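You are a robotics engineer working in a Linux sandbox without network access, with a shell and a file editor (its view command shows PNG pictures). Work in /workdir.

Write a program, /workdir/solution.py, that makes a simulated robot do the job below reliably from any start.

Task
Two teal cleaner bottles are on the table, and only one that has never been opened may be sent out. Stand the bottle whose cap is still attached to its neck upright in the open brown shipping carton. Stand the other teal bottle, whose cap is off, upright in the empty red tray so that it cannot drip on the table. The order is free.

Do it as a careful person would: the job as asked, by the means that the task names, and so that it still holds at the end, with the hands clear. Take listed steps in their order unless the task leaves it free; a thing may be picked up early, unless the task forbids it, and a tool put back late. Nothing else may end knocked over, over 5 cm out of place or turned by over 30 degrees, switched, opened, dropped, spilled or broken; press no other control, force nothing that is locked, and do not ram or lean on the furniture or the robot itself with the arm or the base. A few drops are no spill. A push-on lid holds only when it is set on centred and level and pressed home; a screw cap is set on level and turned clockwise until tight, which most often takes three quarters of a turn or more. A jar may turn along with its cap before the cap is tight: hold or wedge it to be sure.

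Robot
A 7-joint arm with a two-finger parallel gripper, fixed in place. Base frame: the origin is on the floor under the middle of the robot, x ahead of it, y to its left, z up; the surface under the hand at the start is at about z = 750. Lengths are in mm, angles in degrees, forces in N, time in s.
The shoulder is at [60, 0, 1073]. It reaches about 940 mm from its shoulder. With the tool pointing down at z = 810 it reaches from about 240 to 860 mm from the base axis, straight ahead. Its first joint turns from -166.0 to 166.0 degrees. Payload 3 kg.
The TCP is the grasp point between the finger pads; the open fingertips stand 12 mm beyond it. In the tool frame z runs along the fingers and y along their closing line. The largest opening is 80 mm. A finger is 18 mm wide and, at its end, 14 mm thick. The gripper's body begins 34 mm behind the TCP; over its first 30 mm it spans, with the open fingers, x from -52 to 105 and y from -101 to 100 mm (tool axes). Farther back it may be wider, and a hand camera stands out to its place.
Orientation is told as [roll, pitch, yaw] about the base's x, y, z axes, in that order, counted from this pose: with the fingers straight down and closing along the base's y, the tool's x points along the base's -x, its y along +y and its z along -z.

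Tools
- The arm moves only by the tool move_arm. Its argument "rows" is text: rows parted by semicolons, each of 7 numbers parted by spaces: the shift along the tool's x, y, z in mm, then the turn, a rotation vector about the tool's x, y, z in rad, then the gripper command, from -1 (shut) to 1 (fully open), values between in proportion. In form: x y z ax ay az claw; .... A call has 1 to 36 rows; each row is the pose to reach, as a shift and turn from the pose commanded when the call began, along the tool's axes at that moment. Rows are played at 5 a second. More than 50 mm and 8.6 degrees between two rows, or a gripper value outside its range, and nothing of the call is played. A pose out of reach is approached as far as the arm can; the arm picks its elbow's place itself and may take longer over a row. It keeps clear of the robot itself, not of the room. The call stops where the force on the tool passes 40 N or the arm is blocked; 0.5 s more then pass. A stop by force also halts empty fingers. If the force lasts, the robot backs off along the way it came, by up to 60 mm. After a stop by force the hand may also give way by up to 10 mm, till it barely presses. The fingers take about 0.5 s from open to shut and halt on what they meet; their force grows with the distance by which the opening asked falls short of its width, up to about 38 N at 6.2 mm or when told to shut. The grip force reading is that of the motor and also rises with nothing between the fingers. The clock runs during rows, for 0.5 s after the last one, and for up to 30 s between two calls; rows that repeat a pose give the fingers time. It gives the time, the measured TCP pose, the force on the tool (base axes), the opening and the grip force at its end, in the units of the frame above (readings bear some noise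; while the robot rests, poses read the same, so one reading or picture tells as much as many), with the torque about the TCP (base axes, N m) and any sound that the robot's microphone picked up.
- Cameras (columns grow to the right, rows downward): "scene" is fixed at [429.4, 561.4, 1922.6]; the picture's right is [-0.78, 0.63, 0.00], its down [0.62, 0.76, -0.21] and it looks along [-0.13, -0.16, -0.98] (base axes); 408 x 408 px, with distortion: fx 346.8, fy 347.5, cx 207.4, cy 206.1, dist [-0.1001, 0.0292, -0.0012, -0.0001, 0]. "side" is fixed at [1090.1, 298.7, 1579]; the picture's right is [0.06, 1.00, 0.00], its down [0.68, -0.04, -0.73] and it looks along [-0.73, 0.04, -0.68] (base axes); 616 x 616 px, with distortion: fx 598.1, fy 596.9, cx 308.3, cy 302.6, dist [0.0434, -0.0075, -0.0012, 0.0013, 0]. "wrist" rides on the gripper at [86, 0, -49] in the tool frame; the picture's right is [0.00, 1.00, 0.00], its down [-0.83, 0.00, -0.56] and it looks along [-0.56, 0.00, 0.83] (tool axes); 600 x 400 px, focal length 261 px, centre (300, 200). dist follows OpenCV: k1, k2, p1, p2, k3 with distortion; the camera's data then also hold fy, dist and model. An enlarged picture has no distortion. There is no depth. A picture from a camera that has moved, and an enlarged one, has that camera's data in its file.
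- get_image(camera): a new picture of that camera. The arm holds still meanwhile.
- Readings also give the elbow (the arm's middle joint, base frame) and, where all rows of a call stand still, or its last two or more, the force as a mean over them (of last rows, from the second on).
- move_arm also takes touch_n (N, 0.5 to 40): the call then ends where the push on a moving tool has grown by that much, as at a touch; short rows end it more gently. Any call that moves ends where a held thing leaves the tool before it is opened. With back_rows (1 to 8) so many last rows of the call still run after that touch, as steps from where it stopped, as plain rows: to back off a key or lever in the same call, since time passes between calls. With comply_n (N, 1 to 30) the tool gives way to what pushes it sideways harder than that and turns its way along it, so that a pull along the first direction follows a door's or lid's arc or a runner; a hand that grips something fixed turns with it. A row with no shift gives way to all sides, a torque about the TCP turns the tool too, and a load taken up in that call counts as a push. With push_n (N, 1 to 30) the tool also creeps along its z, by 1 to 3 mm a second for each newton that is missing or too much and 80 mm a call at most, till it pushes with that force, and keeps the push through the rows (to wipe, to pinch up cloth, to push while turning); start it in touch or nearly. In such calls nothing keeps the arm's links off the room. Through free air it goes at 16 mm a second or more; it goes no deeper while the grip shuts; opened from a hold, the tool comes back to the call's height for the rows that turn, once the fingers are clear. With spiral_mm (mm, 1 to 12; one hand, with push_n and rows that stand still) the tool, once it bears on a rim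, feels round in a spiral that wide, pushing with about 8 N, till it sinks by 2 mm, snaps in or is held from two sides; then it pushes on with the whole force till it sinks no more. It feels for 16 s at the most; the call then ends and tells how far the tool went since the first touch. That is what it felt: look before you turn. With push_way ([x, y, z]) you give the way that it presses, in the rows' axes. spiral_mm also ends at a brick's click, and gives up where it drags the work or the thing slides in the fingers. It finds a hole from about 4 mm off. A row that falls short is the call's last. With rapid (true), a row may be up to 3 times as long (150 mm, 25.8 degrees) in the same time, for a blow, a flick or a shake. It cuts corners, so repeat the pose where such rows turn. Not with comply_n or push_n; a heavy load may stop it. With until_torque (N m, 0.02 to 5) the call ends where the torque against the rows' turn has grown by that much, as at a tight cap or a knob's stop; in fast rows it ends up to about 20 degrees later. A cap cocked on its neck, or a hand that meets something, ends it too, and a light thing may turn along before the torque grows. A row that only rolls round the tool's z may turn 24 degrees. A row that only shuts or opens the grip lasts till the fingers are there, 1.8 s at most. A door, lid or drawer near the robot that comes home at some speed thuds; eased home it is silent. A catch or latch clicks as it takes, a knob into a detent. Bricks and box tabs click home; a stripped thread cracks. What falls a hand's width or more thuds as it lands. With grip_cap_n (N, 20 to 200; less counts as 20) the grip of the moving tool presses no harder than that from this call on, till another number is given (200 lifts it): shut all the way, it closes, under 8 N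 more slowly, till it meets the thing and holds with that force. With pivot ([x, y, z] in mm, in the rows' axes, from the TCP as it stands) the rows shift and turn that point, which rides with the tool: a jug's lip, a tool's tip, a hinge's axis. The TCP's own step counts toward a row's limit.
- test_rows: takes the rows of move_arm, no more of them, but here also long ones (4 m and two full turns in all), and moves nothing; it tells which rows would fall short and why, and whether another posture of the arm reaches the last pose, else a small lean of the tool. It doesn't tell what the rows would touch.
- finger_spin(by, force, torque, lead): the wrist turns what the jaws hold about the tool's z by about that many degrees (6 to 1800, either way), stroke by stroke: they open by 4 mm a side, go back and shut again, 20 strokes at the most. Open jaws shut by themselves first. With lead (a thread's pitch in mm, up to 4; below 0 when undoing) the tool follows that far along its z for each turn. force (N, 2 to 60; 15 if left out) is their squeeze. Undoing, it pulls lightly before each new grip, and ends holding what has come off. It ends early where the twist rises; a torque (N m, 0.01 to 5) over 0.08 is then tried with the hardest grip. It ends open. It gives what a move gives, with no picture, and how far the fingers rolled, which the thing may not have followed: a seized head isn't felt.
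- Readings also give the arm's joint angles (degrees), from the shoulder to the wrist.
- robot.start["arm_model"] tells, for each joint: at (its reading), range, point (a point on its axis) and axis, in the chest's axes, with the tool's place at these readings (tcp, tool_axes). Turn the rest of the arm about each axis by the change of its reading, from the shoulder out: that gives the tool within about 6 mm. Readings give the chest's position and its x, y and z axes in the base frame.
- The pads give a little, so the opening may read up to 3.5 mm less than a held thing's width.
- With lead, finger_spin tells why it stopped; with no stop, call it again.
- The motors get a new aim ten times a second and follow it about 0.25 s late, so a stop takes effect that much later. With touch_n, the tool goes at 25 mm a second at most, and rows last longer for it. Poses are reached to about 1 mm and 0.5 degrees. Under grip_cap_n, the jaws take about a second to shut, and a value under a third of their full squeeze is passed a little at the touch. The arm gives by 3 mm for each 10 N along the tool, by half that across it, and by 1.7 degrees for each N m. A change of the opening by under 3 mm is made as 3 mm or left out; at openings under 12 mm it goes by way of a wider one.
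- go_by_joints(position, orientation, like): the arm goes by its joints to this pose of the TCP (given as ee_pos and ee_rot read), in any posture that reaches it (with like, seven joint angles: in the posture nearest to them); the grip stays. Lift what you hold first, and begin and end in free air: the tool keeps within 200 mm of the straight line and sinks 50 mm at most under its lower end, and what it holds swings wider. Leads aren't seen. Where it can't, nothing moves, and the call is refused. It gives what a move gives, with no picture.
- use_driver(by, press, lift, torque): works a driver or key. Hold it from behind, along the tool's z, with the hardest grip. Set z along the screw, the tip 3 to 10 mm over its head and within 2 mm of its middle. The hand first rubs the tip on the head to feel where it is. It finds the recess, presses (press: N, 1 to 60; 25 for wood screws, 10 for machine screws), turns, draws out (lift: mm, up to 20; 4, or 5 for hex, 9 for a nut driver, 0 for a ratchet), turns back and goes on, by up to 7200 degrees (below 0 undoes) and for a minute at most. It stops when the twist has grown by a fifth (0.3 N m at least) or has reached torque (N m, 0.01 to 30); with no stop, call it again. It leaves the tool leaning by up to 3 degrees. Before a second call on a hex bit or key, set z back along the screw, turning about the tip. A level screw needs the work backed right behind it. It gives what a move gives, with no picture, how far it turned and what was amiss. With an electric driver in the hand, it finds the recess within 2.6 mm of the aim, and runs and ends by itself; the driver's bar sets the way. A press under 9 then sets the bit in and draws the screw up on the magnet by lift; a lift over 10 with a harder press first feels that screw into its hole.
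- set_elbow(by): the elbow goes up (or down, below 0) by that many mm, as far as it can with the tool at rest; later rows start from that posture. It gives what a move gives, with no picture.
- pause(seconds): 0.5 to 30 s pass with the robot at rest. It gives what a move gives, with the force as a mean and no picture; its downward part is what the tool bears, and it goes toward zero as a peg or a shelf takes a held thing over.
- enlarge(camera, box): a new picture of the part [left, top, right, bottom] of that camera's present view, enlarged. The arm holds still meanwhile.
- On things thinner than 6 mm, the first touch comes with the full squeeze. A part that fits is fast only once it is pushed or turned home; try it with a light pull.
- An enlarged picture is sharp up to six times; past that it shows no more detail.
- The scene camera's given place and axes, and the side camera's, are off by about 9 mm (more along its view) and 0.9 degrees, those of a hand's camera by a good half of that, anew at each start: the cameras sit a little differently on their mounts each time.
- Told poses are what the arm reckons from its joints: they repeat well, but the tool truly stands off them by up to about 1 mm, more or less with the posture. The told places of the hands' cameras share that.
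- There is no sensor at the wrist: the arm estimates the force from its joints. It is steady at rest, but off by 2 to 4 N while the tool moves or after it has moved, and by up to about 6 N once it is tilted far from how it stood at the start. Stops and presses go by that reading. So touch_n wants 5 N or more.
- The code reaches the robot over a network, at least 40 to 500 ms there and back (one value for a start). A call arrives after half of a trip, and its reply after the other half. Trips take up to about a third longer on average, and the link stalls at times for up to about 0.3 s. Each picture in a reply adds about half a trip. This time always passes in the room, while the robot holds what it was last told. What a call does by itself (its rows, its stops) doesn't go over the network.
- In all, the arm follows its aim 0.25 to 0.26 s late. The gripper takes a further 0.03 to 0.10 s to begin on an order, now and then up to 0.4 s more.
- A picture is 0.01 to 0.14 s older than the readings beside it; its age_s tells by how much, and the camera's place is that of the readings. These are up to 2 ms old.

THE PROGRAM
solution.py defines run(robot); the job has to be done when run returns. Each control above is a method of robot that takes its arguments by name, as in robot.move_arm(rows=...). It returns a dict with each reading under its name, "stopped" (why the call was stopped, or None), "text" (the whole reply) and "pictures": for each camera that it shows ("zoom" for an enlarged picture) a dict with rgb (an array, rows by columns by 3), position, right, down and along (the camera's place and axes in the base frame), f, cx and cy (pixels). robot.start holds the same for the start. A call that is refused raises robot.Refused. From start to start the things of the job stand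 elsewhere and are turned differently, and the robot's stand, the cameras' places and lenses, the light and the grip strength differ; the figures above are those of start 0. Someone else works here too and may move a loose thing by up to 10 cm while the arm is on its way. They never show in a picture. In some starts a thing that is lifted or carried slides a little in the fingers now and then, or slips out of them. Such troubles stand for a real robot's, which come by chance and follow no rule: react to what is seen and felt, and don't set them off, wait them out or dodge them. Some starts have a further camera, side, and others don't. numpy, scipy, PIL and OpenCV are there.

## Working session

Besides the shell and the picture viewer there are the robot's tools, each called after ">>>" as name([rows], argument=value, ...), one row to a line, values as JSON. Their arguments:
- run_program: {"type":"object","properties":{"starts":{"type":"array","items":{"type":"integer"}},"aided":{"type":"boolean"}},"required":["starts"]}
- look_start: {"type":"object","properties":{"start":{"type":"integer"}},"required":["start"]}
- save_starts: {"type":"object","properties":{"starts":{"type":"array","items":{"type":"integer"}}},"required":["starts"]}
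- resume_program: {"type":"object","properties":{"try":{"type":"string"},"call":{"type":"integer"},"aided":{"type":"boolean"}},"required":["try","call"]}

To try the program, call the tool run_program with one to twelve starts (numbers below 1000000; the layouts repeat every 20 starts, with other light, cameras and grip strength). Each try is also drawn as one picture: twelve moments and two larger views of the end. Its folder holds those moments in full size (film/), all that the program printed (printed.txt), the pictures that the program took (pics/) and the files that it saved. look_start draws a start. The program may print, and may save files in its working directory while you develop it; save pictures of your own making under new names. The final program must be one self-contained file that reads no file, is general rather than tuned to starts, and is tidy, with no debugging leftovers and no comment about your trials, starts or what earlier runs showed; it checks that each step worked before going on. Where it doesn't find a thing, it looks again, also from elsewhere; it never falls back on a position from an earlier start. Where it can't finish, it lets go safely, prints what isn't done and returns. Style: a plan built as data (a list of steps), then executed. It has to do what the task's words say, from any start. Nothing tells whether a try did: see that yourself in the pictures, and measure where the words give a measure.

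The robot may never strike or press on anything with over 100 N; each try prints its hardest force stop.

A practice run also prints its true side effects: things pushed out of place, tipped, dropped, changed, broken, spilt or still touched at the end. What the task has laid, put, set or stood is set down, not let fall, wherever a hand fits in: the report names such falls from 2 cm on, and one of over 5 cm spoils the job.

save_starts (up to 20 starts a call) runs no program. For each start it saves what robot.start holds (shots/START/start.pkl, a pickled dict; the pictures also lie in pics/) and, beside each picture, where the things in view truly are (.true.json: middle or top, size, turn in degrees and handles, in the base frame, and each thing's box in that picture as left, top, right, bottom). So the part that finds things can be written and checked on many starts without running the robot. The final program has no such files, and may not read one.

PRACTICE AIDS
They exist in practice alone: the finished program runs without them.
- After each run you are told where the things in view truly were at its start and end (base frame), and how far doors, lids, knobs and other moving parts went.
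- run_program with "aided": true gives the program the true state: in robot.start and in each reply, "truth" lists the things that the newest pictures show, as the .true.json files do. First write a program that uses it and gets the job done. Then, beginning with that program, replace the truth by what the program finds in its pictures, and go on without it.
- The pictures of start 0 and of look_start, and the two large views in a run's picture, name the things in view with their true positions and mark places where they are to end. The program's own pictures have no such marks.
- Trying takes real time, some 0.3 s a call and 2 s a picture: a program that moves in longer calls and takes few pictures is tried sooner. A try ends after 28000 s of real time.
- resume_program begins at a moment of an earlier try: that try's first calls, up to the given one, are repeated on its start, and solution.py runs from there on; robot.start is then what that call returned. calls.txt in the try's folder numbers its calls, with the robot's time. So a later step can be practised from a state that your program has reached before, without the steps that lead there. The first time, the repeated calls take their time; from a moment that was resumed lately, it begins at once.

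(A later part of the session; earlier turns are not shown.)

```bash
cd /workdir; grep -v "match\|fallen?" runs/044_start3/log.txt | cut -c1-200 | awk '/== confirm .*capped/{f=1} f' | sed -n 6,36p; for r in 036_start21 037_start12 030_start35 029_start1 029_start5 029_start6 029_start11 024_start9; do echo $r $(tail -1 runs/$r/calls.txt); done; sed -n 17,24p runs/030_start35/calls.txt
```

```text
!! the capped bottle has fallen over
== grasp_fallen ['capped bottle', 'brown carton']
   119.8 [425.5, 492.4, 1199.6, -15.2, 21.9] F [0.4, -0.8, 0.2] w 79.9 11  
fallen [451. 501. 767.] 97 98 1.07
fallen grip [ 437.  610.  773. -141.   10.] -3.2 663 [ 474.  376. 1018. -215.  -87.]
   125.5 [437.5, 609.1, 1100.3, -140.6, -0.1] F [1.0, -1.8, -0.2] w 79.9 22  
   127.3 [432.6, 634.9, 920.6, -140.6, 10.2] F [-0.2, 1.1, 0.5] w 79.9 6  
fallen [452. 497. 780.] 94 97 1.06
fallen grip [ 438.  607.  777. -141.   10.] -6.3 661 [ 459.  371. 1009. -215.  -84.]
   129.2 [436.8, 619.4, 846.4, -140.5, 9.7] F [0.5, 0.5, -0.4] w 79.9 3  
fallen [453. 495. 784.] 91 98 1.11
fallen grip [ 438.  605.  783. -140.   15.] -6.2 673 [ 467.  371. 1006. -215.  -76.]
   131.5 [436.9, 619.3, 846.4, -140.5, 9.7] F [0.4, 0.4, -0.3] w 15.1 3  
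   133.7 [437.4, 612.1, 812.7, -140.3, 15.2] F [-1.1, 1.5, -0.5] w 15.1 8  
   135.2 [437.4, 612.1, 812.7, -140.3, 15.2] F [-1.2, 1.9, -1.5] w 54.0 3  
   137.4 [437.7, 604.9, 782.8, -140.4, 15.1] F [-1.4, 2.0, -0.1] w 54.0 8  
   139.1 [437.7, 605.2, 783.2, -140.9, 15.1] F [-0.7, 1.6, -0.6] w 38.6 4  
== stand_up ['capped bottle', 'brown carton']
   149.0 [467.3, 370.8, 1005.3, -214.9, -76.4] F [1.1, -0.8, -3.5] w 38.6 35  
raised [480. 372. 898.] 5.5 0.61 [ -1.  -2. 232.] [([476.0, 373.0, 895.0], 3), ([81.0, 752.0, 878.0], 0)]
   150.6 [467.1, 371.0, 1005.1, -215.0, -71.0] F [1.3, -1.5, -2.7] w 38.6 2  
raised [471. 370. 897.] 0.5 0.57 [ -1.  -3. 232.] [([466.0, 371.0, 895.0], 2), ([81.0, 752.0, 878.0], 0)]
   153.8 [467.1, 371.3, 984.9, -215.0, -71.1] F [0.1, -1.9, -1.6] w 38.6 13 stopped in row 10: the force on the tool changed by as much as was ask 
== let_go ['capped bottle', 'brown carton']
   155.5 [467.0, 370.7, 984.9, -214.9, -71.1] F [0.8, -2.3, -2.3] w 44.6 4  
   156.7 [467.0, 370.7, 984.9, -214.9, -71.0] F [0.8, -2.3, -2.4] w 79.7 2  
let go [-4.7  6.4 13.3] 0.21
   158.9 [401.4, 362.4, 1007.3, -215.0, -71.0] F [0.7, -0.2, -0.7] w 79.7 6  
== locate ['capped bottle', 'brown carton']
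   162.3 [401.0, 361.7, 1129.9, -214.9, -10.2] F [0.7, 0.5, -0.8] w 79.7 14  
   168.2 [542.4, 200.3, 1191.3, -41.5, 17.7] F [-0.5, 0.7, -1.5] w 79.7 26  
036_start21 216 293.6 s move_arm
037_start12 56 88.4 s move_arm
030_start35 234 384.1 s get_image
029_start1 26 48.1 s get_image
029_start5 86 130.4 s get_image
029_start6 76 111.2 s get_image
029_start11 76 135.8 s get_image
024_start9 16 31.5 s get_image
17 34.2 s move_arm
18 36.9 s move_arm
19 38.9 s move_arm
20 41.4 s move_arm
21 41.6 s get_image
22 44.3 s move_arm
23 44.5 s get_image
24 47.0 s move_arm
```

>>> resume_program(try="029_start1", call=26)

```text
start 1: the program crashed; ended at 144 s after 54 calls; force stops 0; side effects: floor cleaner is still touched; picture: runs/045_start1/film.png
truly, at the start (base frame, mm): cleaner bottle middle [558.0, 426.0, 874.0], turned 37.0 degrees; shipping carton top [656.0, 228.0, 752.0], turned -73.0 degrees; cleaner bottle middle [434.0, 605.0, 874.0], turned -33.0 degrees; outgoing post tray top [113.0, 769.0, 752.0], turned -4.0 degrees; shipping carton front flap middle [554.0, 197.0, 891.0], turned to 115.0 degrees (shut 0.0, open 130.0); lid middle [558.0, 426.0, 989.0], turned 37.0 degrees; shipping carton middle [656.0, 228.0, 800.0], turned -73.0 degrees; shipping carton back flap middle [758.0, 259.0, 891.0], turned to 115.0 degrees (shut 0.0, open 130.0)
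truly, at the end (base frame, mm): cleaner bottle middle [659.0, 227.0, 877.0], turned -30.0 degrees; shipping carton top [657.0, 225.0, 752.0], turned -73.0 degrees; cleaner bottle middle [441.0, 523.0, 901.0], turned 114.0 degrees; outgoing post tray top [113.0, 769.0, 752.0], turned -4.0 degrees; paper roll middle [509.0, 658.0, 778.0], turned -135.0 degrees; lid middle [354.0, 707.0, 762.0], turned -135.0 degrees; staple strip middle [453.0, 721.0, 755.0], turned -45.0 degrees; report middle [668.0, 554.0, 760.0], turned -134.0 degrees; report middle [665.0, 552.0, 753.0], turned -135.0 degrees; shipping carton front flap middle [555.0, 194.0, 891.0], turned to 115.0 degrees (shut 0.0, open 130.0); lid middle [659.0, 227.0, 992.0], turned -30.0 degrees; pencil middle [435.0, 824.0, 753.0], turned -45.0 degrees; pencil middle [418.0, 841.0, 753.0], turned -45.0 degrees; pencil middle [401.0, 858.0, 753.0], turned -45.0 degrees; heavy stapler lever middle [673.0, 864.0, 954.0], turned to -0.0 degrees (shut 0.0, open 32.0); shipping carton middle [657.0, 225.0, 800.0], turned -73.0 degrees
truly, parts that move: shipping carton front flap turns from 0 (shut) to 130 (open) degrees: 115 at the start, 115 to 115 on the way, 115 at the end; shipping carton back flap turns from 0 (shut) to 130 (open) degrees: 115 at the start, 115 to 115 on the way, 115 at the end; heavy stapler lever turns from 0 (shut) to 32 (open) degrees: -0 at the start, -0 to -0 on the way, -0 at the end; adding machine zero key slides from 0 (shut) to 3 (open) mm: -0 at the start, -0 to -0 on the way, -0 at the end; adding machine one key slides from 0 (shut) to 3 (open) mm: -0 at the start, -0 to -0 on the way, -0 at the end; adding machine total key slides from 0 (shut) to 3 (open) mm: -0 at the start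, -0 to -0 on the way, -0 at the end; hole punch lever turns from 0 (shut) to 34 (open) degrees: -0 at the start, -0 to -0 on the way, -0 at the end; adding machine two key slides from 0 (shut) to 3 (open) mm: -0 at the start, -0 to -0 on the way, -0 at the end
locate: the open bottle has fallen over
Traceback (most recent call last):
  File "solution.py", line 1019, in run
    step.action(job, *step.things)
    ~~~~~~~~~~~^^^^^^^^^^^^^^^^^^^
  File "solution.py", line 959, in stand_up
    pose, value = bottle.best_fit([arm.view()], starts, FREELY / 2, about=GRIP * UP)
                  ~~~~~~~~~~~~~~~^^^^^^^^^^^^^^^^^^^^^^^^^^^^^^^^^^^^^^^^^^^^^^^^^^^
  File "solution.py", line 406, in best_fit
    return max((self.refine(views, start, ways, about) for start in starts), key=lambda fit: fit[1])
  File "solution.py", line 406, in <genexpr>
    return max((self.refine(views, start, ways, about) for start in starts), key=lambda fit: fit[1])
                ~~~~~~~~~~~^^^^^^^^^^^^^^^^^^^^^^^^^^^
  File "solution.py", line 401, in refine
    change, value = climb(lambda c: self.match(views, nudged(pose, c, about), sigma),
                    ~~~~~^^^^^^^^^^^^^^^^^^^^^^^^^^^^^^^^^^^^^^^^^^^^^^^^^^^^^^^^^^^^
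  File "solution.py", line 122, in climb
    best = score(x)
  File "solution.py", line 401, in <lambda>
    change, value = climb(lambda c: self.match(views, nudged(pose, c, about), sigma),
                                    ~~~~~~~~~~^^^^^^^^^^^^^^^^^^^^^^^^^^^^^^^^^^^^^^
  File "solution.py", line 390, in match
    step = read(teal, uv - gap) - read(teal, uv + gap)
           ~~~~^^^^^^^^^^^^^^^^
  File "solution.py", line 149, in read
    where = np.clip(uv, -99, 9999).astype(np.float32).reshape(-1, uv.shape[-2], 2) - 0.5
            ~~~~~~~~~~~~~~~~~~~~~~~~~~~~~~~~~~~~~~~~~~~~~~~~~^^^^^^^^^^^^^^^^^^^^^
ValueError: cannot reshape array of size 0 into shape (0,2)
```

>>> resume_program(try="029_start5", call=86)

```text
start 5: the program ran to its end; ended at 336 s after 124 calls; force stops 0; side effects: none; picture: runs/046_start5/film.png
truly, at the start (base frame, mm): cleaner bottle middle [541.0, 20.0, 874.0], turned -78.0 degrees; shipping carton top [567.0, -218.0, 752.0], turned 58.0 degrees; cleaner bottle middle [508.0, 332.0, 874.0], turned -134.0 degrees; outgoing post tray top [521.0, 597.0, 752.0], turned -87.0 degrees
truly, at the end (base frame, mm): cleaner bottle middle [567.0, -218.0, 877.0], turned -103.0 degrees; shipping carton top [567.0, -218.0, 752.0], turned 58.0 degrees; cleaner bottle middle [479.0, 325.0, 874.0], turned -89.0 degrees; outgoing post tray top [521.0, 597.0, 752.0], turned -87.0 degrees; lid middle [700.0, 300.0, 762.0], turned 180.0 degrees; outgoing post tray middle [521.0, 597.0, 775.0], turned -177.0 degrees; staple strip middle [780.0, 240.0, 755.0], turned -90.0 degrees
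truly, parts that move: shipping carton back flap turns from 0 (shut) to 130 (open) degrees: 115 at the start, 115 to 115 on the way, 115 at the end; shipping carton front flap turns from 0 (shut) to 130 (open) degrees: 115 at the start, 115 to 115 on the way, 115 at the end; adding machine zero key slides from 0 (shut) to 3 (open) mm: -0 at the start, -0 to -0 on the way, -0 at the end; adding machine total key slides from 0 (shut) to 3 (open) mm: -0 at the start, -0 to -0 on the way, -0 at the end; adding machine one key slides from 0 (shut) to 3 (open) mm: -0 at the start, -0 to -0 on the way, -0 at the end; heavy stapler lever turns from 0 (shut) to 32 (open) degrees: -0 at the start, -0 to -0 on the way, -0 at the end
locate: the capped bottle has fallen over
grasp_fallen: the fallen capped bottle is no longer where it was
locate: the open bottle has fallen over
grasp_fallen: the fingers did not close on the neck of the open bottle
locate: the open bottle has fallen over
locate: the arm fell short of its aim
locate: the arm fell short of its aim
locate: the arm fell short of its aim
locate: the arm fell short of its aim
locate: the arm fell short of its aim
locate: the arm fell short of its aim
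locate: the arm fell short of its aim
locate: the arm fell short of its aim
locate: the arm fell short of its aim
confirm: the arm fell short of its aim
locate: the arm fell short of its aim
locate: the arm fell short of its aim
locate: the arm fell short of its aim
locate: the arm fell short of its aim
locate: the arm fell short of its aim
locate: the arm fell short of its aim
locate: the arm fell short of its aim
locate: the arm fell short of its aim
locate: the arm fell short of its aim
Not done: the open bottle does not stand in the red tray.
Not done: the capped bottle does not stand in the brown carton.
```

>>> resume_program(try="029_start6", call=76)

```text
start 6: the program ran to its end; ended at 601 s after 313 calls; force stops 0; side effects: floor cleaner tipped; picture: runs/047_start6/film.png
truly, at the start (base frame, mm): cleaner bottle middle [370.0, 539.0, 874.0], turned -69.0 degrees; shipping carton top [610.0, 196.0, 752.0], turned 3.0 degrees; cleaner bottle middle [216.0, 629.0, 874.0], turned 29.0 degrees; outgoing post tray top [51.0, 764.0, 752.0], turned 60.0 degrees; lid middle [370.0, 539.0, 989.0], turned -69.0 degrees; lid middle [318.0, 672.0, 762.0], turned -135.0 degrees; paper roll middle [474.0, 622.0, 778.0], turned -135.0 degrees; shipping carton back flap middle [605.0, 303.0, 891.0], turned to 115.0 degrees (shut 0.0, open 130.0); staple strip middle [417.0, 686.0, 755.0], turned -45.0 degrees
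truly, at the end (base frame, mm): cleaner bottle middle [611.0, 195.0, 877.0], turned -110.0 degrees; shipping carton top [610.0, 196.0, 752.0], turned 3.0 degrees; cleaner bottle middle [247.0, 569.0, 781.0], turned 75.0 degrees; outgoing post tray top [51.0, 764.0, 752.0], turned 60.0 degrees; lid middle [611.0, 195.0, 992.0], turned -110.0 degrees; shipping carton front flap middle [616.0, 89.0, 891.0], turned to 115.0 degrees (shut 0.0, open 130.0); shipping carton back flap middle [605.0, 303.0, 891.0], turned to 115.0 degrees (shut 0.0, open 130.0); shipping carton middle [610.0, 196.0, 800.0], turned 3.0 degrees
truly, parts that move: shipping carton back flap turns from 0 (shut) to 130 (open) degrees: 115 at the start, 115 to 115 on the way, 115 at the end; postal scale tare key slides from 0 (shut) to 3 (open) mm: -0 at the start, -0 to -0 on the way, -0 at the end; shipping carton front flap turns from 0 (shut) to 130 (open) degrees: 115 at the start, 115 to 115 on the way, 115 at the end; heavy stapler lever turns from 0 (shut) to 32 (open) degrees: -0 at the start, -0 to -0 on the way, -0 at the end; adding machine zero key slides from 0 (shut) to 3 (open) mm: -0 at the start, -0 to -0 on the way, -0 at the end; adding machine total key slides from 0 (shut) to 3 (open) mm: -0 at the start, -0 to -0 on the way, -0 at the end; hole punch lever turns from 0 (shut) to 34 (open) degrees: -0 at the start, -0 to -0 on the way, -0 at the end
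locate: the open bottle has fallen over
locate: the open bottle has fallen over
stand_up: the open bottle does not come upright
locate: the open bottle has fallen over
locate: the open bottle has fallen over
stand_up: the open bottle does not come upright
locate: the open bottle has fallen over
locate: the open bottle has fallen over
grasp_fallen: the fallen open bottle is no longer where it was
locate: the open bottle has fallen over
locate: the open bottle has fallen over
stand_up: the open bottle does not come upright
Not done: the open bottle does not stand in the red tray.
```

>>> resume_program(try="029_start9", call=61)

```text
start 9: the program ran to its end; ended at 330 s after 144 calls; force stops 0; side effects: none; picture: runs/048_start9/film.png
truly, at the start (base frame, mm): cleaner bottle middle [450.0, 437.0, 874.0], turned -167.0 degrees; shipping carton top [559.0, 245.0, 752.0], turned -62.0 degrees; cleaner bottle middle [279.0, 501.0, 874.0], turned 124.0 degrees; outgoing post tray top [27.0, 762.0, 752.0], turned -65.0 degrees; lid middle [450.0, 437.0, 989.0], turned -167.0 degrees; shipping carton front flap middle [464.0, 195.0, 891.0], turned to 115.0 degrees (shut 0.0, open 130.0); lid middle [283.0, 707.0, 762.0], turned -135.0 degrees; paper roll middle [438.0, 658.0, 778.0], turned -135.0 degrees; shipping carton middle [559.0, 245.0, 800.0], turned -62.0 degrees; shipping carton back flap middle [653.0, 294.0, 891.0], turned to 115.0 degrees (shut 0.0, open 130.0)
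truly, at the end (base frame, mm): cleaner bottle middle [561.0, 243.0, 877.0], turned 170.0 degrees; shipping carton top [559.0, 245.0, 752.0], turned -62.0 degrees; cleaner bottle middle [30.0, 762.0, 878.0], turned 153.0 degrees; outgoing post tray top [27.0, 762.0, 752.0], turned -65.0 degrees; lid middle [561.0, 243.0, 992.0], turned 170.0 degrees; shipping carton front flap middle [464.0, 195.0, 891.0], turned to 115.0 degrees (shut 0.0, open 130.0); shipping carton back flap middle [653.0, 294.0, 891.0], turned to 115.0 degrees (shut 0.0, open 130.0); shipping carton middle [559.0, 245.0, 800.0], turned -62.0 degrees
truly, parts that move: shipping carton front flap turns from 0 (shut) to 130 (open) degrees: 115 at the start, 115 to 115 on the way, 115 at the end; shipping carton back flap turns from 0 (shut) to 130 (open) degrees: 115 at the start, 115 to 115 on the way, 115 at the end; adding machine zero key slides from 0 (shut) to 3 (open) mm: -0 at the start, -0 to -0 on the way, -0 at the end; adding machine total key slides from 0 (shut) to 3 (open) mm: -0 at the start, -0 to -0 on the way, -0 at the end; adding machine one key slides from 0 (shut) to 3 (open) mm: -0 at the start, -0 to -0 on the way, -0 at the end; heavy stapler lever turns from 0 (shut) to 32 (open) degrees: -0 at the start, -0 to -0 on the way, -0 at the end; hole punch lever turns from 0 (shut) to 34 (open) degrees: -0 at the start, -0 to -0 on the way, -0 at the end; hole punch chad tray slides from 0 (shut) to 120 (open) mm: 0 at the start, 0 to 0 on the way, 0 at the end
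locate: the open bottle has fallen over
grasp_fallen: the fingers did not close on the neck of the open bottle
locate: the open bottle has fallen over
locate: the open bottle has fallen over
Both bottles stand where they belong.
```

```bash
cd /workdir; f(){ grep -v "match\|fallen?\|^brown\|^red" runs/$1/log.txt | cut -c1-230 | awk '/== grasp_fallen/{f=1} f' | sed -n "$2"; }; echo 045; f 045_start1 1,22p; echo 046; f 046_start5 1,10p; grep -n "== grasp_fallen" runs/046_start5/log.txt;  grep -v "match\|fallen?\|^brown\|^red" runs/046_start5/log.txt | cut -c1-260 | awk '/== grasp_fallen ..open/{f=1} f' | sed -n 1,85p
```

```text
045
== grasp_fallen ['open bottle', 'red tray']
   108.9 [532.9, 431.4, 1198.9, -15.1, 24.3] F [0.2, 0.3, -0.1] w 79.6 5  
fallen [560. 476. 777.] 96 -18 0.76
fallen grip [ 665.  442.  774. -234.   -5.] -14.3 658 [ 436.  508. 1015. -215. -101.]
   115.7 [615.5, 432.3, 1131.1, -165.3, 7.7] F [0.9, 1.3, 0.8] w 79.6 26  
   119.0 [653.2, 433.1, 1100.6, -234.4, -0.1] F [-0.5, 1.9, 0.8] w 79.6 13  
   120.9 [652.4, 445.9, 923.4, -234.2, -5.0] F [-0.6, 1.9, -0.4] w 79.6 6  
fallen [557. 477. 776.] 96 -18 0.93
fallen grip [ 662.  443.  775. -235.   -5.] -13.9 656 [ 433.  509. 1014. -215. -101.]
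   123.2 [656.7, 444.1, 844.4, -234.5, -5.0] F [0.2, 1.0, 1.1] w 79.6 3  
fallen [550. 480. 784.] 92 -18 0.96
fallen grip [ 655.  445.  783. -235.    0.] -5.4 660 [ 429.  518. 1007. -215.  -92.]
   126.1 [656.9, 444.2, 844.6, -234.5, -5.0] F [0.6, 2.7, 2.6] w 15.4 3  
   128.4 [655.2, 445.1, 811.0, -235.1, -0.1] F [0.5, 1.5, 1.3] w 15.4 8  
   129.8 [655.3, 444.9, 811.0, -235.1, -0.1] F [0.6, 1.7, 1.2] w 50.4 3  
   131.9 [655.1, 445.0, 782.9, -235.1, -0.1] F [0.0, 1.5, 1.8] w 50.4 7  
   133.6 [655.0, 444.8, 783.0, -234.9, -0.1] F [-0.1, 1.4, 1.9] w 33.8 4  
== stand_up ['open bottle', 'red tray']
   142.5 [430.0, 519.5, 1007.8, -215.5, -91.4] F [-0.6, -3.9, -2.6] w 33.6 32  
raised [407. 507. 896.] 13.3 1.0 [ -2.  -0. 239.] []
   144.1 [429.3, 520.6, 1010.3, -215.6, -93.0] F [-0.3, -3.1, -1.9] w 33.6 4  ['out of reach, approached as far as the arm can: row 1 (row 1: joint 5, 7 at its end (1 is at the shoulder); short by 2.0 mm and 3.0 degrees)']
046
== grasp_fallen ['capped bottle', 'brown carton']
   159.6 [478.6, 21.5, 1200.0, -14.9, 22.2] F [1.0, 1.2, -2.3] w 79.9 5  
fallen [511.  39. 830.] 27 -57 0.59
!! the fallen capped bottle is no longer where it was
== locate ['capped bottle', 'brown carton']
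   162.0 [528.3, -202.2, 1199.1, -15.1, 21.7] F [0.3, 0.9, -0.9] w 79.9 7  
   164.8 [441.4, 81.1, 1199.9, -14.9, 22.3] F [0.8, 0.4, -1.3] w 79.9 9  
   166.9 [501.4, 15.3, 1199.2, -14.8, 21.7] F [0.2, 1.4, -1.8] w 79.9 4  
== grasp ['capped bottle', 'brown carton']
   169.2 [540.8, 17.9, 1051.1, -14.9, 0.1] F [0.0, 0.9, -0.4] w 79.9 5  
32:== grasp_fallen ['capped bottle', 'brown carton']
81:== grasp_fallen ['open bottle', 'red tray']
128:== grasp_fallen ['open bottle', 'red tray']
== grasp_fallen ['open bottle', 'red tray']
   212.3 [527.8, -191.0, 1200.7, -15.0, 21.9] F [0.4, 2.8, -1.0] w 79.7 9  
fallen [ 567. -218.  899.] 0 0 1.36
fallen grip [ 567. -218. 1012. -157.    0.] -0.2 486 [ 578. -173. 1024. -145.    0.]
   218.9 [566.6, -218.2, 1099.7, -156.9, 0.0] F [1.8, 1.2, 0.3] w 79.7 26  
   220.2 [567.0, -218.6, 1162.2, -156.8, -0.0] F [0.8, 1.5, -2.5] w 79.7 3  
fallen [ 566. -218.  897.] 0 0 1.13
fallen grip [ 566. -218. 1010. -157.    0.] -0.2 485 [ 579. -172. 1022. -145.    0.]
   222.4 [566.0, -218.2, 1080.3, -156.9, -0.2] F [1.9, 1.1, -1.5] w 79.7 4  
fallen [ 566. -217.  896.] 0 0 1.02
fallen grip [ 566. -217. 1009. -157.    0.] -0.2 485 [ 579. -172. 1021. -145.    0.]
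   225.0 [566.0, -218.2, 1080.4, -156.5, -0.2] F [2.2, 0.9, -0.8] w 15.1 3  
   227.7 [566.4, -216.9, 1036.5, -156.6, 0.1] F [0.7, 1.4, -0.8] w 15.1 10  
   229.2 [566.4, -216.8, 1036.5, -157.1, 0.1] F [0.3, 1.8, 0.0] w 50.2 3  
   231.3 [566.2, -217.2, 1009.5, -156.7, -0.0] F [1.6, 2.1, 0.0] w 50.2 7  
   233.0 [566.3, -217.1, 1009.6, -156.6, -0.1] F [0.7, 1.5, -0.2] w 38.2 4  
!! the fingers did not close on the neck of the open bottle
   235.1 [566.5, -217.1, 1009.1, -156.6, -0.1] F [0.3, 1.3, -1.0] w 54.2 6  
   237.0 [566.6, -216.8, 1069.4, -156.6, -0.1] F [1.4, 1.6, -1.1] w 54.2 6  
   238.3 [566.6, -216.8, 1069.4, -156.6, 0.1] F [1.3, 1.2, -1.7] w 79.9 2  
== locate ['open bottle', 'red tray']
   239.7 [566.3, -217.6, 1129.4, -156.5, -0.1] F [1.5, 1.1, -1.5] w 79.9 3  
   245.5 [486.7, 290.6, 1179.4, -56.9, 20.5] F [2.1, 1.1, -0.6] w 79.9 26  
   248.6 [453.1, 505.6, 1200.3, -15.4, 29.7] F [0.6, 1.5, -1.4] w 79.9 12  
   253.4 [530.9, -190.8, 1201.2, -15.0, 22.1] F [0.3, 2.0, -0.9] w 79.9 19  
   256.1 [579.1, 26.2, 1249.1, -14.8, 33.8] F [0.9, 1.6, -1.5] w 79.9 7  
   258.5 [540.3, -197.3, 1250.2, -15.2, 34.2] F [0.8, 2.3, -1.5] w 79.9 7  
   260.9 [413.3, -382.2, 1251.1, -15.1, 33.9] F [3.2, 2.8, -2.4] w 79.9 7  
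!! the open bottle has fallen over
== grasp_fallen ['open bottle', 'red tray']
   267.8 [597.7, 216.1, 1197.3, -14.8, 21.7] F [-0.7, 2.1, -0.4] w 79.9 17  
fallen [614. 238. 755.] 84 -39 1.2
fallen grip [699. 169. 806. -54. -10.] -0.8 598 [527. 325. 998. -35.  74.]
   271.6 [700.5, 168.3, 1100.7, -54.0, -0.0] F [0.4, 0.6, -0.9] w 79.9 10  
   273.3 [718.8, 151.7, 953.1, -54.0, -9.9] F [2.4, 1.0, -0.1] w 79.9 5  
fallen [612. 242. 779.] 88 -39 1.14
fallen grip [698. 171. 792. -54. -15.] -1.1 610 [524. 330. 999. -35.  73.]
   275.8 [712.4, 159.9, 858.9, -54.0, -15.1] F [0.9, 0.3, 0.4] w 79.9 4  
fallen [612. 242. 782.] 90 -39 1.12
fallen grip [698. 171. 785. -54. -15.] -1.1 611 [ 519.  325. 1000.  -35.   75.]
   278.5 [712.5, 159.9, 859.2, -54.0, -15.1] F [0.9, 0.3, 0.4] w 15.1 3  
   281.4 [703.1, 167.0, 812.6, -54.3, -15.1] F [2.2, -0.4, 1.0] w 15.1 11  
   282.9 [703.1, 167.0, 812.6, -54.3, -15.1] F [2.2, -0.5, 1.0] w 50.2 3  
   285.0 [698.8, 171.1, 784.4, -54.3, -15.1] F [1.6, 0.1, -1.0] w 50.2 7  
   286.7 [698.7, 172.0, 784.6, -54.4, -14.9] F [1.8, 1.0, -0.3] w 33.6 4  
== stand_up ['open bottle', 'red tray']
   293.6 [518.0, 324.0, 999.8, -34.9, 74.4] F [-0.2, 3.3, -3.8] w 33.6 31  
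raised [542. 327. 889.] 10.9 1.17 [ -0.  -2. 237.] []
   295.7 [518.1, 323.9, 999.2, -34.9, 64.2] F [0.3, 3.5, -3.8] w 33.6 3  
raised [521. 327. 887.] 1.8 1.14 [ -0.  -2. 237.] []
   298.5 [518.4, 324.5, 987.2, -34.9, 63.8] F [0.5, 3.5, -0.2] w 33.6 10 stopped in row 7: the force on the tool changed by as much as was aske 
== let_go ['open bottle', 'red tray']
   300.2 [518.3, 324.5, 987.3, -34.9, 63.8] F [0.5, 3.2, -0.4] w 39.6 4  
   301.6 [518.2, 324.5, 987.3, -35.0, 63.8] F [0.5, 3.1, -0.6] w 79.7 2  
let go [ -8.1  14.1 -11.3] 0.37
   303.4 [518.2, 324.5, 987.3, -34.9, 63.8] F [0.5, 3.2, -0.5] w 43.7 3  
   308.5 [518.6, 323.6, 963.2, -35.0, 64.4] F [0.9, 2.9, 11.8] w 46.3 22  
   309.6 [518.4, 323.8, 964.2, -34.9, 64.3] F [0.6, 2.9, -0.3] w 45.1 2  
   310.7 [517.9, 325.3, 964.1, -35.0, 63.8] F [0.2, 1.8, 0.8] w 44.9 2  
   312.4 [518.5, 325.5, 965.0, -35.0, 63.7] F [1.3, 1.4, 2.7] w 43.2 4  
   314.2 [518.4, 325.8, 965.2, -34.9, 63.8] F [0.9, 1.9, -0.8] w 79.9 2  
let go [ 13.5   0.2 -17.5] 0.6
   316.9 [455.6, 324.6, 994.7, -35.4, 63.3] F [1.6, 1.4, -1.9] w 79.9 6  
== locate ['open bottle', 'red tray']
   319.3 [454.7, 324.9, 1046.7, -35.1, 63.5] F [1.3, 2.6, -4.2] w 79.9 10  ["out of reach, approached as far as the arm can: row 2 (row 2: the arm would meet the robot's body; short by 21.0 mm and 0.0 degrees)"]
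!! the arm fell short of its aim
== locate ['open bottle', 'red tray']
   320.2 [454.9, 324.7, 1046.7, -35.1, 63.5] F [1.2, 2.5, -4.0] w 79.9 9  ["out of reach, approached as far as the arm can: row 1 (row 1: the arm would meet the robot's body; short by 35.0 mm and 0.0 degrees)"]
!! the arm fell short of its aim
== locate ['open bottle', 'red tray']
   321.1 [454.9, 324.8, 1046.7, -35.1, 63.5] F [1.1, 2.6, -4.0] w 79.9 9  ["out of reach, approached as far as the arm can: row 1 (row 1: the arm would meet the robot's body; short by 35.0 mm and 0.0 degrees)"]
!! the arm fell short of its aim
== locate ['open bottle', 'red tray']
   322.0 [454.9, 324.7, 1046.7, -35.0, 63.5] F [1.1, 2.5, -4.1] w 79.9 9  ["out of reach, approached as far as the arm can: row 1 (row 1: the arm would meet the robot's body; short by 35.0 mm and 0.0 degrees)"]
!! the arm fell short of its aim
== locate ['open bottle', 'red tray']
   322.9 [454.9, 324.7, 1046.7, -35.1, 63.5] F [1.1, 2.6, -4.0] w 79.9 9  ["out of reach, approached as far as the arm can: row 1 (row 1: the arm would meet the robot's body; short by 35.0 mm and 0.0 degrees)"]
!! the arm fell short of its aim
== locate ['open bottle', 'red tray']
   323.9 [454.9, 324.7, 1046.7, -35.0, 63.5] F [1.2, 2.5, -4.0] w 79.9 9  ["out of reach, approached as far as the arm can: row 1 (row 1: the arm would meet the robot's body; short by 35.0 mm and 0.0 degrees)"]
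!! the arm fell short of its aim
== locate ['open bottle', 'red tray']
   324.8 [454.9, 324.7, 1046.7, -35.0, 63.5] F [1.2, 2.5, -4.0] w 79.9 9  ["out of reach, approached as far as the arm can: row 1 (row 1: the arm would meet the robot's body; short by 35.0 mm and 0.0 degrees)"]
!! the arm fell short of its aim
== locate ['open bottle', 'red tray']
```

```bash
cd /workdir; g(){ grep  "fallen \|fallen grip\|raised\|!!\|== [sg]\|let go\|stopped\|reach" runs/$1/log.txt | cut -c1-200 | awk '/== grasp_fallen/{f=1} f' | sed -n "$2"; }; echo 047; g 047_start6 1,62p; echo 048; g 048_start9 1,45p
```

```text
047
== grasp_fallen ['open bottle', 'red tray']
fallen [295. 490. 760.] 99 -60 1.42
fallen grip [ 350.  395.  770. -113.   -5.] -3.0 407 [ 235.  603. 1024.  -90.   94.]
fallen [292. 495. 782.] 89 -60 1.27
fallen grip [ 347.  398.  787. -114.  -10.] -1.4 399 [239. 608. 999. -90.  79.]
fallen [292. 495. 782.] 90 -60 1.23
fallen grip [ 347.  398.  786. -114.  -10.] -1.5 399 [246. 612. 999. -90.  80.]
== stand_up ['open bottle', 'red tray']
raised [266. 597. 893.] 12.8 0.83 [ -1.   0. 234.] []
raised [249. 593. 884.] 9.0 1.04 [  2.  -2. 242.] []
   204.8 [247.9, 612.5, 988.4, -90.1, 67.4] F [-2.2, -0.5, 0.3] w 33.6 9 stopped in row 7: the force on the tool changed by as much as was aske 
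let go [ 0.5  2.6 10. ] 0.56
!! the open bottle has fallen over
== grasp_fallen ['open bottle', 'red tray']
fallen [350. 577. 771.] 84 -15 1.24
fallen grip [457. 548. 813. -69. -10.] -0.8 604 [228. 588. 998. -90.  74.]
fallen [349. 578. 782.] 88 -15 1.19
fallen grip [456. 549. 798. -69. -15.] -1.1 613 [224. 591. 999. -90.  73.]
fallen [349. 579. 783.] 89 -15 1.09
fallen grip [456. 549. 793. -70. -15.] -1.1 614 [223. 596. 999. -90.  74.]
== stand_up ['open bottle', 'red tray']
raised [249. 585. 893.] 13.4 0.64 [ -1.  -2. 234.] []
raised [231. 590. 887.] 4.3 0.65 [ -0.  -2. 236.] []
raised [218. 594. 883.] 7.7 1.11 [ -4. -11. 240.] []
raised [254. 591. 884.] 10.2 1.12 [ -4. -10. 243.] []
!! the open bottle does not come upright
let go [-211.2  -22.4  -96.6] 0.06
!! the open bottle has fallen over
== grasp_fallen ['open bottle', 'red tray']
fallen [351. 571. 777.] 83 -16 1.17
fallen grip [457. 541. 808. -69. -10.] -0.8 600 [232. 596. 998. -90.  73.]
fallen [351. 572. 783.] 89 -15 1.18
fallen grip [458. 543. 787. -69. -15.] -1.1 611 [232. 613. 999. -90.  74.]
fallen [349. 573. 781.] 89 -15 1.13
fallen grip [457. 543. 786. -69. -15.] -1.1 611 [228. 606. 999. -90.  74.]
== stand_up ['open bottle', 'red tray']
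raised [261. 598. 892.] 16.6 1.02 [ -1.  -2. 235.] []
raised [232. 606. 884.] 1.3 1.24 [ -1.  -3. 239.] []
   326.2 [229.0, 605.1, 984.9, -90.2, 57.9] F [-1.5, 0.3, 0.3] w 33.6 9 stopped in row 8: the force on the tool changed by as much as was aske 
let go [1.8 5.  3.3] 0.49
!! the open bottle has fallen over
== grasp_fallen ['open bottle', 'red tray']
fallen [322. 573. 768.] 85 -13 1.2
fallen grip [429. 547. 805. -69. -10.] -0.8 589 [198. 582. 999. -90.  75.]
fallen [320. 574. 781.] 87 -13 1.18
fallen grip [428. 549. 794. -69. -15.] -1.1 598 [194. 584. 999. -90.  72.]
fallen [320. 575. 779.] 87 -13 1.09
fallen grip [428. 550. 794. -69. -15.] -1.1 598 [194. 584. 999. -90.  72.]
== stand_up ['open bottle', 'red tray']
raised [224. 577. 894.] 14.3 0.65 [ -0.  -5. 234.] []
raised [207. 579. 891.] 5.1 0.66 [ -0.  -5. 234.] []
raised [186. 589. 899.] 9.6 0.76 [ -1.  -8. 224.] []
raised [219. 574. 901.] 10.1 0.77 [ -1.  -9. 226.] []
!! the open bottle does not come upright
let go [-184.5   -8.3 -103.5] 0.08
!! the open bottle has fallen over
== grasp_fallen ['open bottle', 'red tray']
fallen [330. 571. 769.] 82 -12 1.16
fallen grip [438. 548. 813. -68. -10.] -0.9 594 [209. 584. 998. -90.  72.]
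fallen [328. 572. 782.] 89 -12 1.16
fallen grip [437. 549. 789. -68. -15.] -1.1 605 [203. 587. 999. -90.  74.]
fallen [328. 573. 780.] 88 -12 1.1
048
== grasp_fallen ['open bottle', 'red tray']
fallen [398. 579. 776.] 85 35 1.08
fallen grip [489. 642. 804. -22.   0.] -1.4 687 [289. 521. 998. -35.  85.]
fallen [396. 579. 783.] 90 35 1.17
fallen grip [488. 642. 785. -22.   0.] -2.1 688 [ 285.  519. 1001.  -35.   90.]
fallen [396. 579. 783.] 90 35 1.31
fallen grip [487. 642. 785. -22.   0.] -2.1 688 [ 284.  519. 1002.  -35.   90.]
   162.3 [487.9, 643.5, 799.8, -21.7, 0.0] F [1.6, -0.7, 1.8] w 49.4 7 stopped in row 6: the force on the tool changed by as much as was aske 
!! the fingers did not close on the neck of the open bottle
!! the open bottle has fallen over
== grasp_fallen ['open bottle', 'red tray']
fallen [399. 578. 779.] 84 35 1.15
fallen grip [489. 642. 808. -21.   0.] -1.4 686 [310. 492. 998. -35.  84.]
fallen [397. 577. 783.] 90 35 1.24
fallen grip [488. 642. 785. -21.   0.] -2.1 688 [302. 494. 999. -35.  90.]
fallen [397. 578. 783.] 90 35 1.37
fallen grip [487. 642. 785. -21.   0.] -2.1 688 [302. 494. 999. -35.  90.]
== stand_up ['open bottle', 'red tray']
raised [351. 507. 896.] 24.2 0.87 [  0.  -3. 239.] []
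raised [310. 489. 888.] 4.8 0.87 [  1.  -2. 236.] []
   217.1 [303.3, 495.3, 979.8, -34.8, 66.9] F [-2.5, -0.7, -0.2] w 33.4 10 stopped in row 9: the force on the tool changed by as much as was aske 
let go [ 7.1 -5.8  3.3] 0.36
!! the open bottle has fallen over
== grasp_fallen ['open bottle', 'red tray']
fallen [365. 531. 783.] 84 32 1.1
fallen grip [459. 589. 806. -24. -10.] -0.7 660 [268. 456. 998. -35.  74.]
fallen [364. 531. 786.] 92 32 1.2
fallen grip [458. 589. 784. -24. -10.] -1.6 661 [ 263.  452. 1009.  -35.   82.]
fallen [364. 531. 784.] 90 32 1.24
fallen grip [ 458.  590.  785. -204.   10.] -1.4 661 [ 263.  454. 1002. -215.  -80.]
== stand_up ['open bottle', 'red tray']
raised [256. 453. 887.] 6.5 0.27 [  2.  -7. 240.] []
   276.4 [262.8, 453.9, 986.1, -215.0, -80.3] F [-2.8, -1.4, 0.6] w 33.4 11 stopped in row 8: the force on the tool changed by as much as was aske 
let go [ 1.9  3.1 -3.7] 0.2
== grasp ['open bottle', 'red tray']
== set_down ['open bottle', 'red tray']
   317.8 [30.4, 762.6, 988.6, -14.7, 9.9] F [0.1, -1.8, 1.2] w 33.4 17 stopped in row 15: the force on the tool changed by as much as was ask 
let go [-5.3  0.6  2.7] 0.83
```

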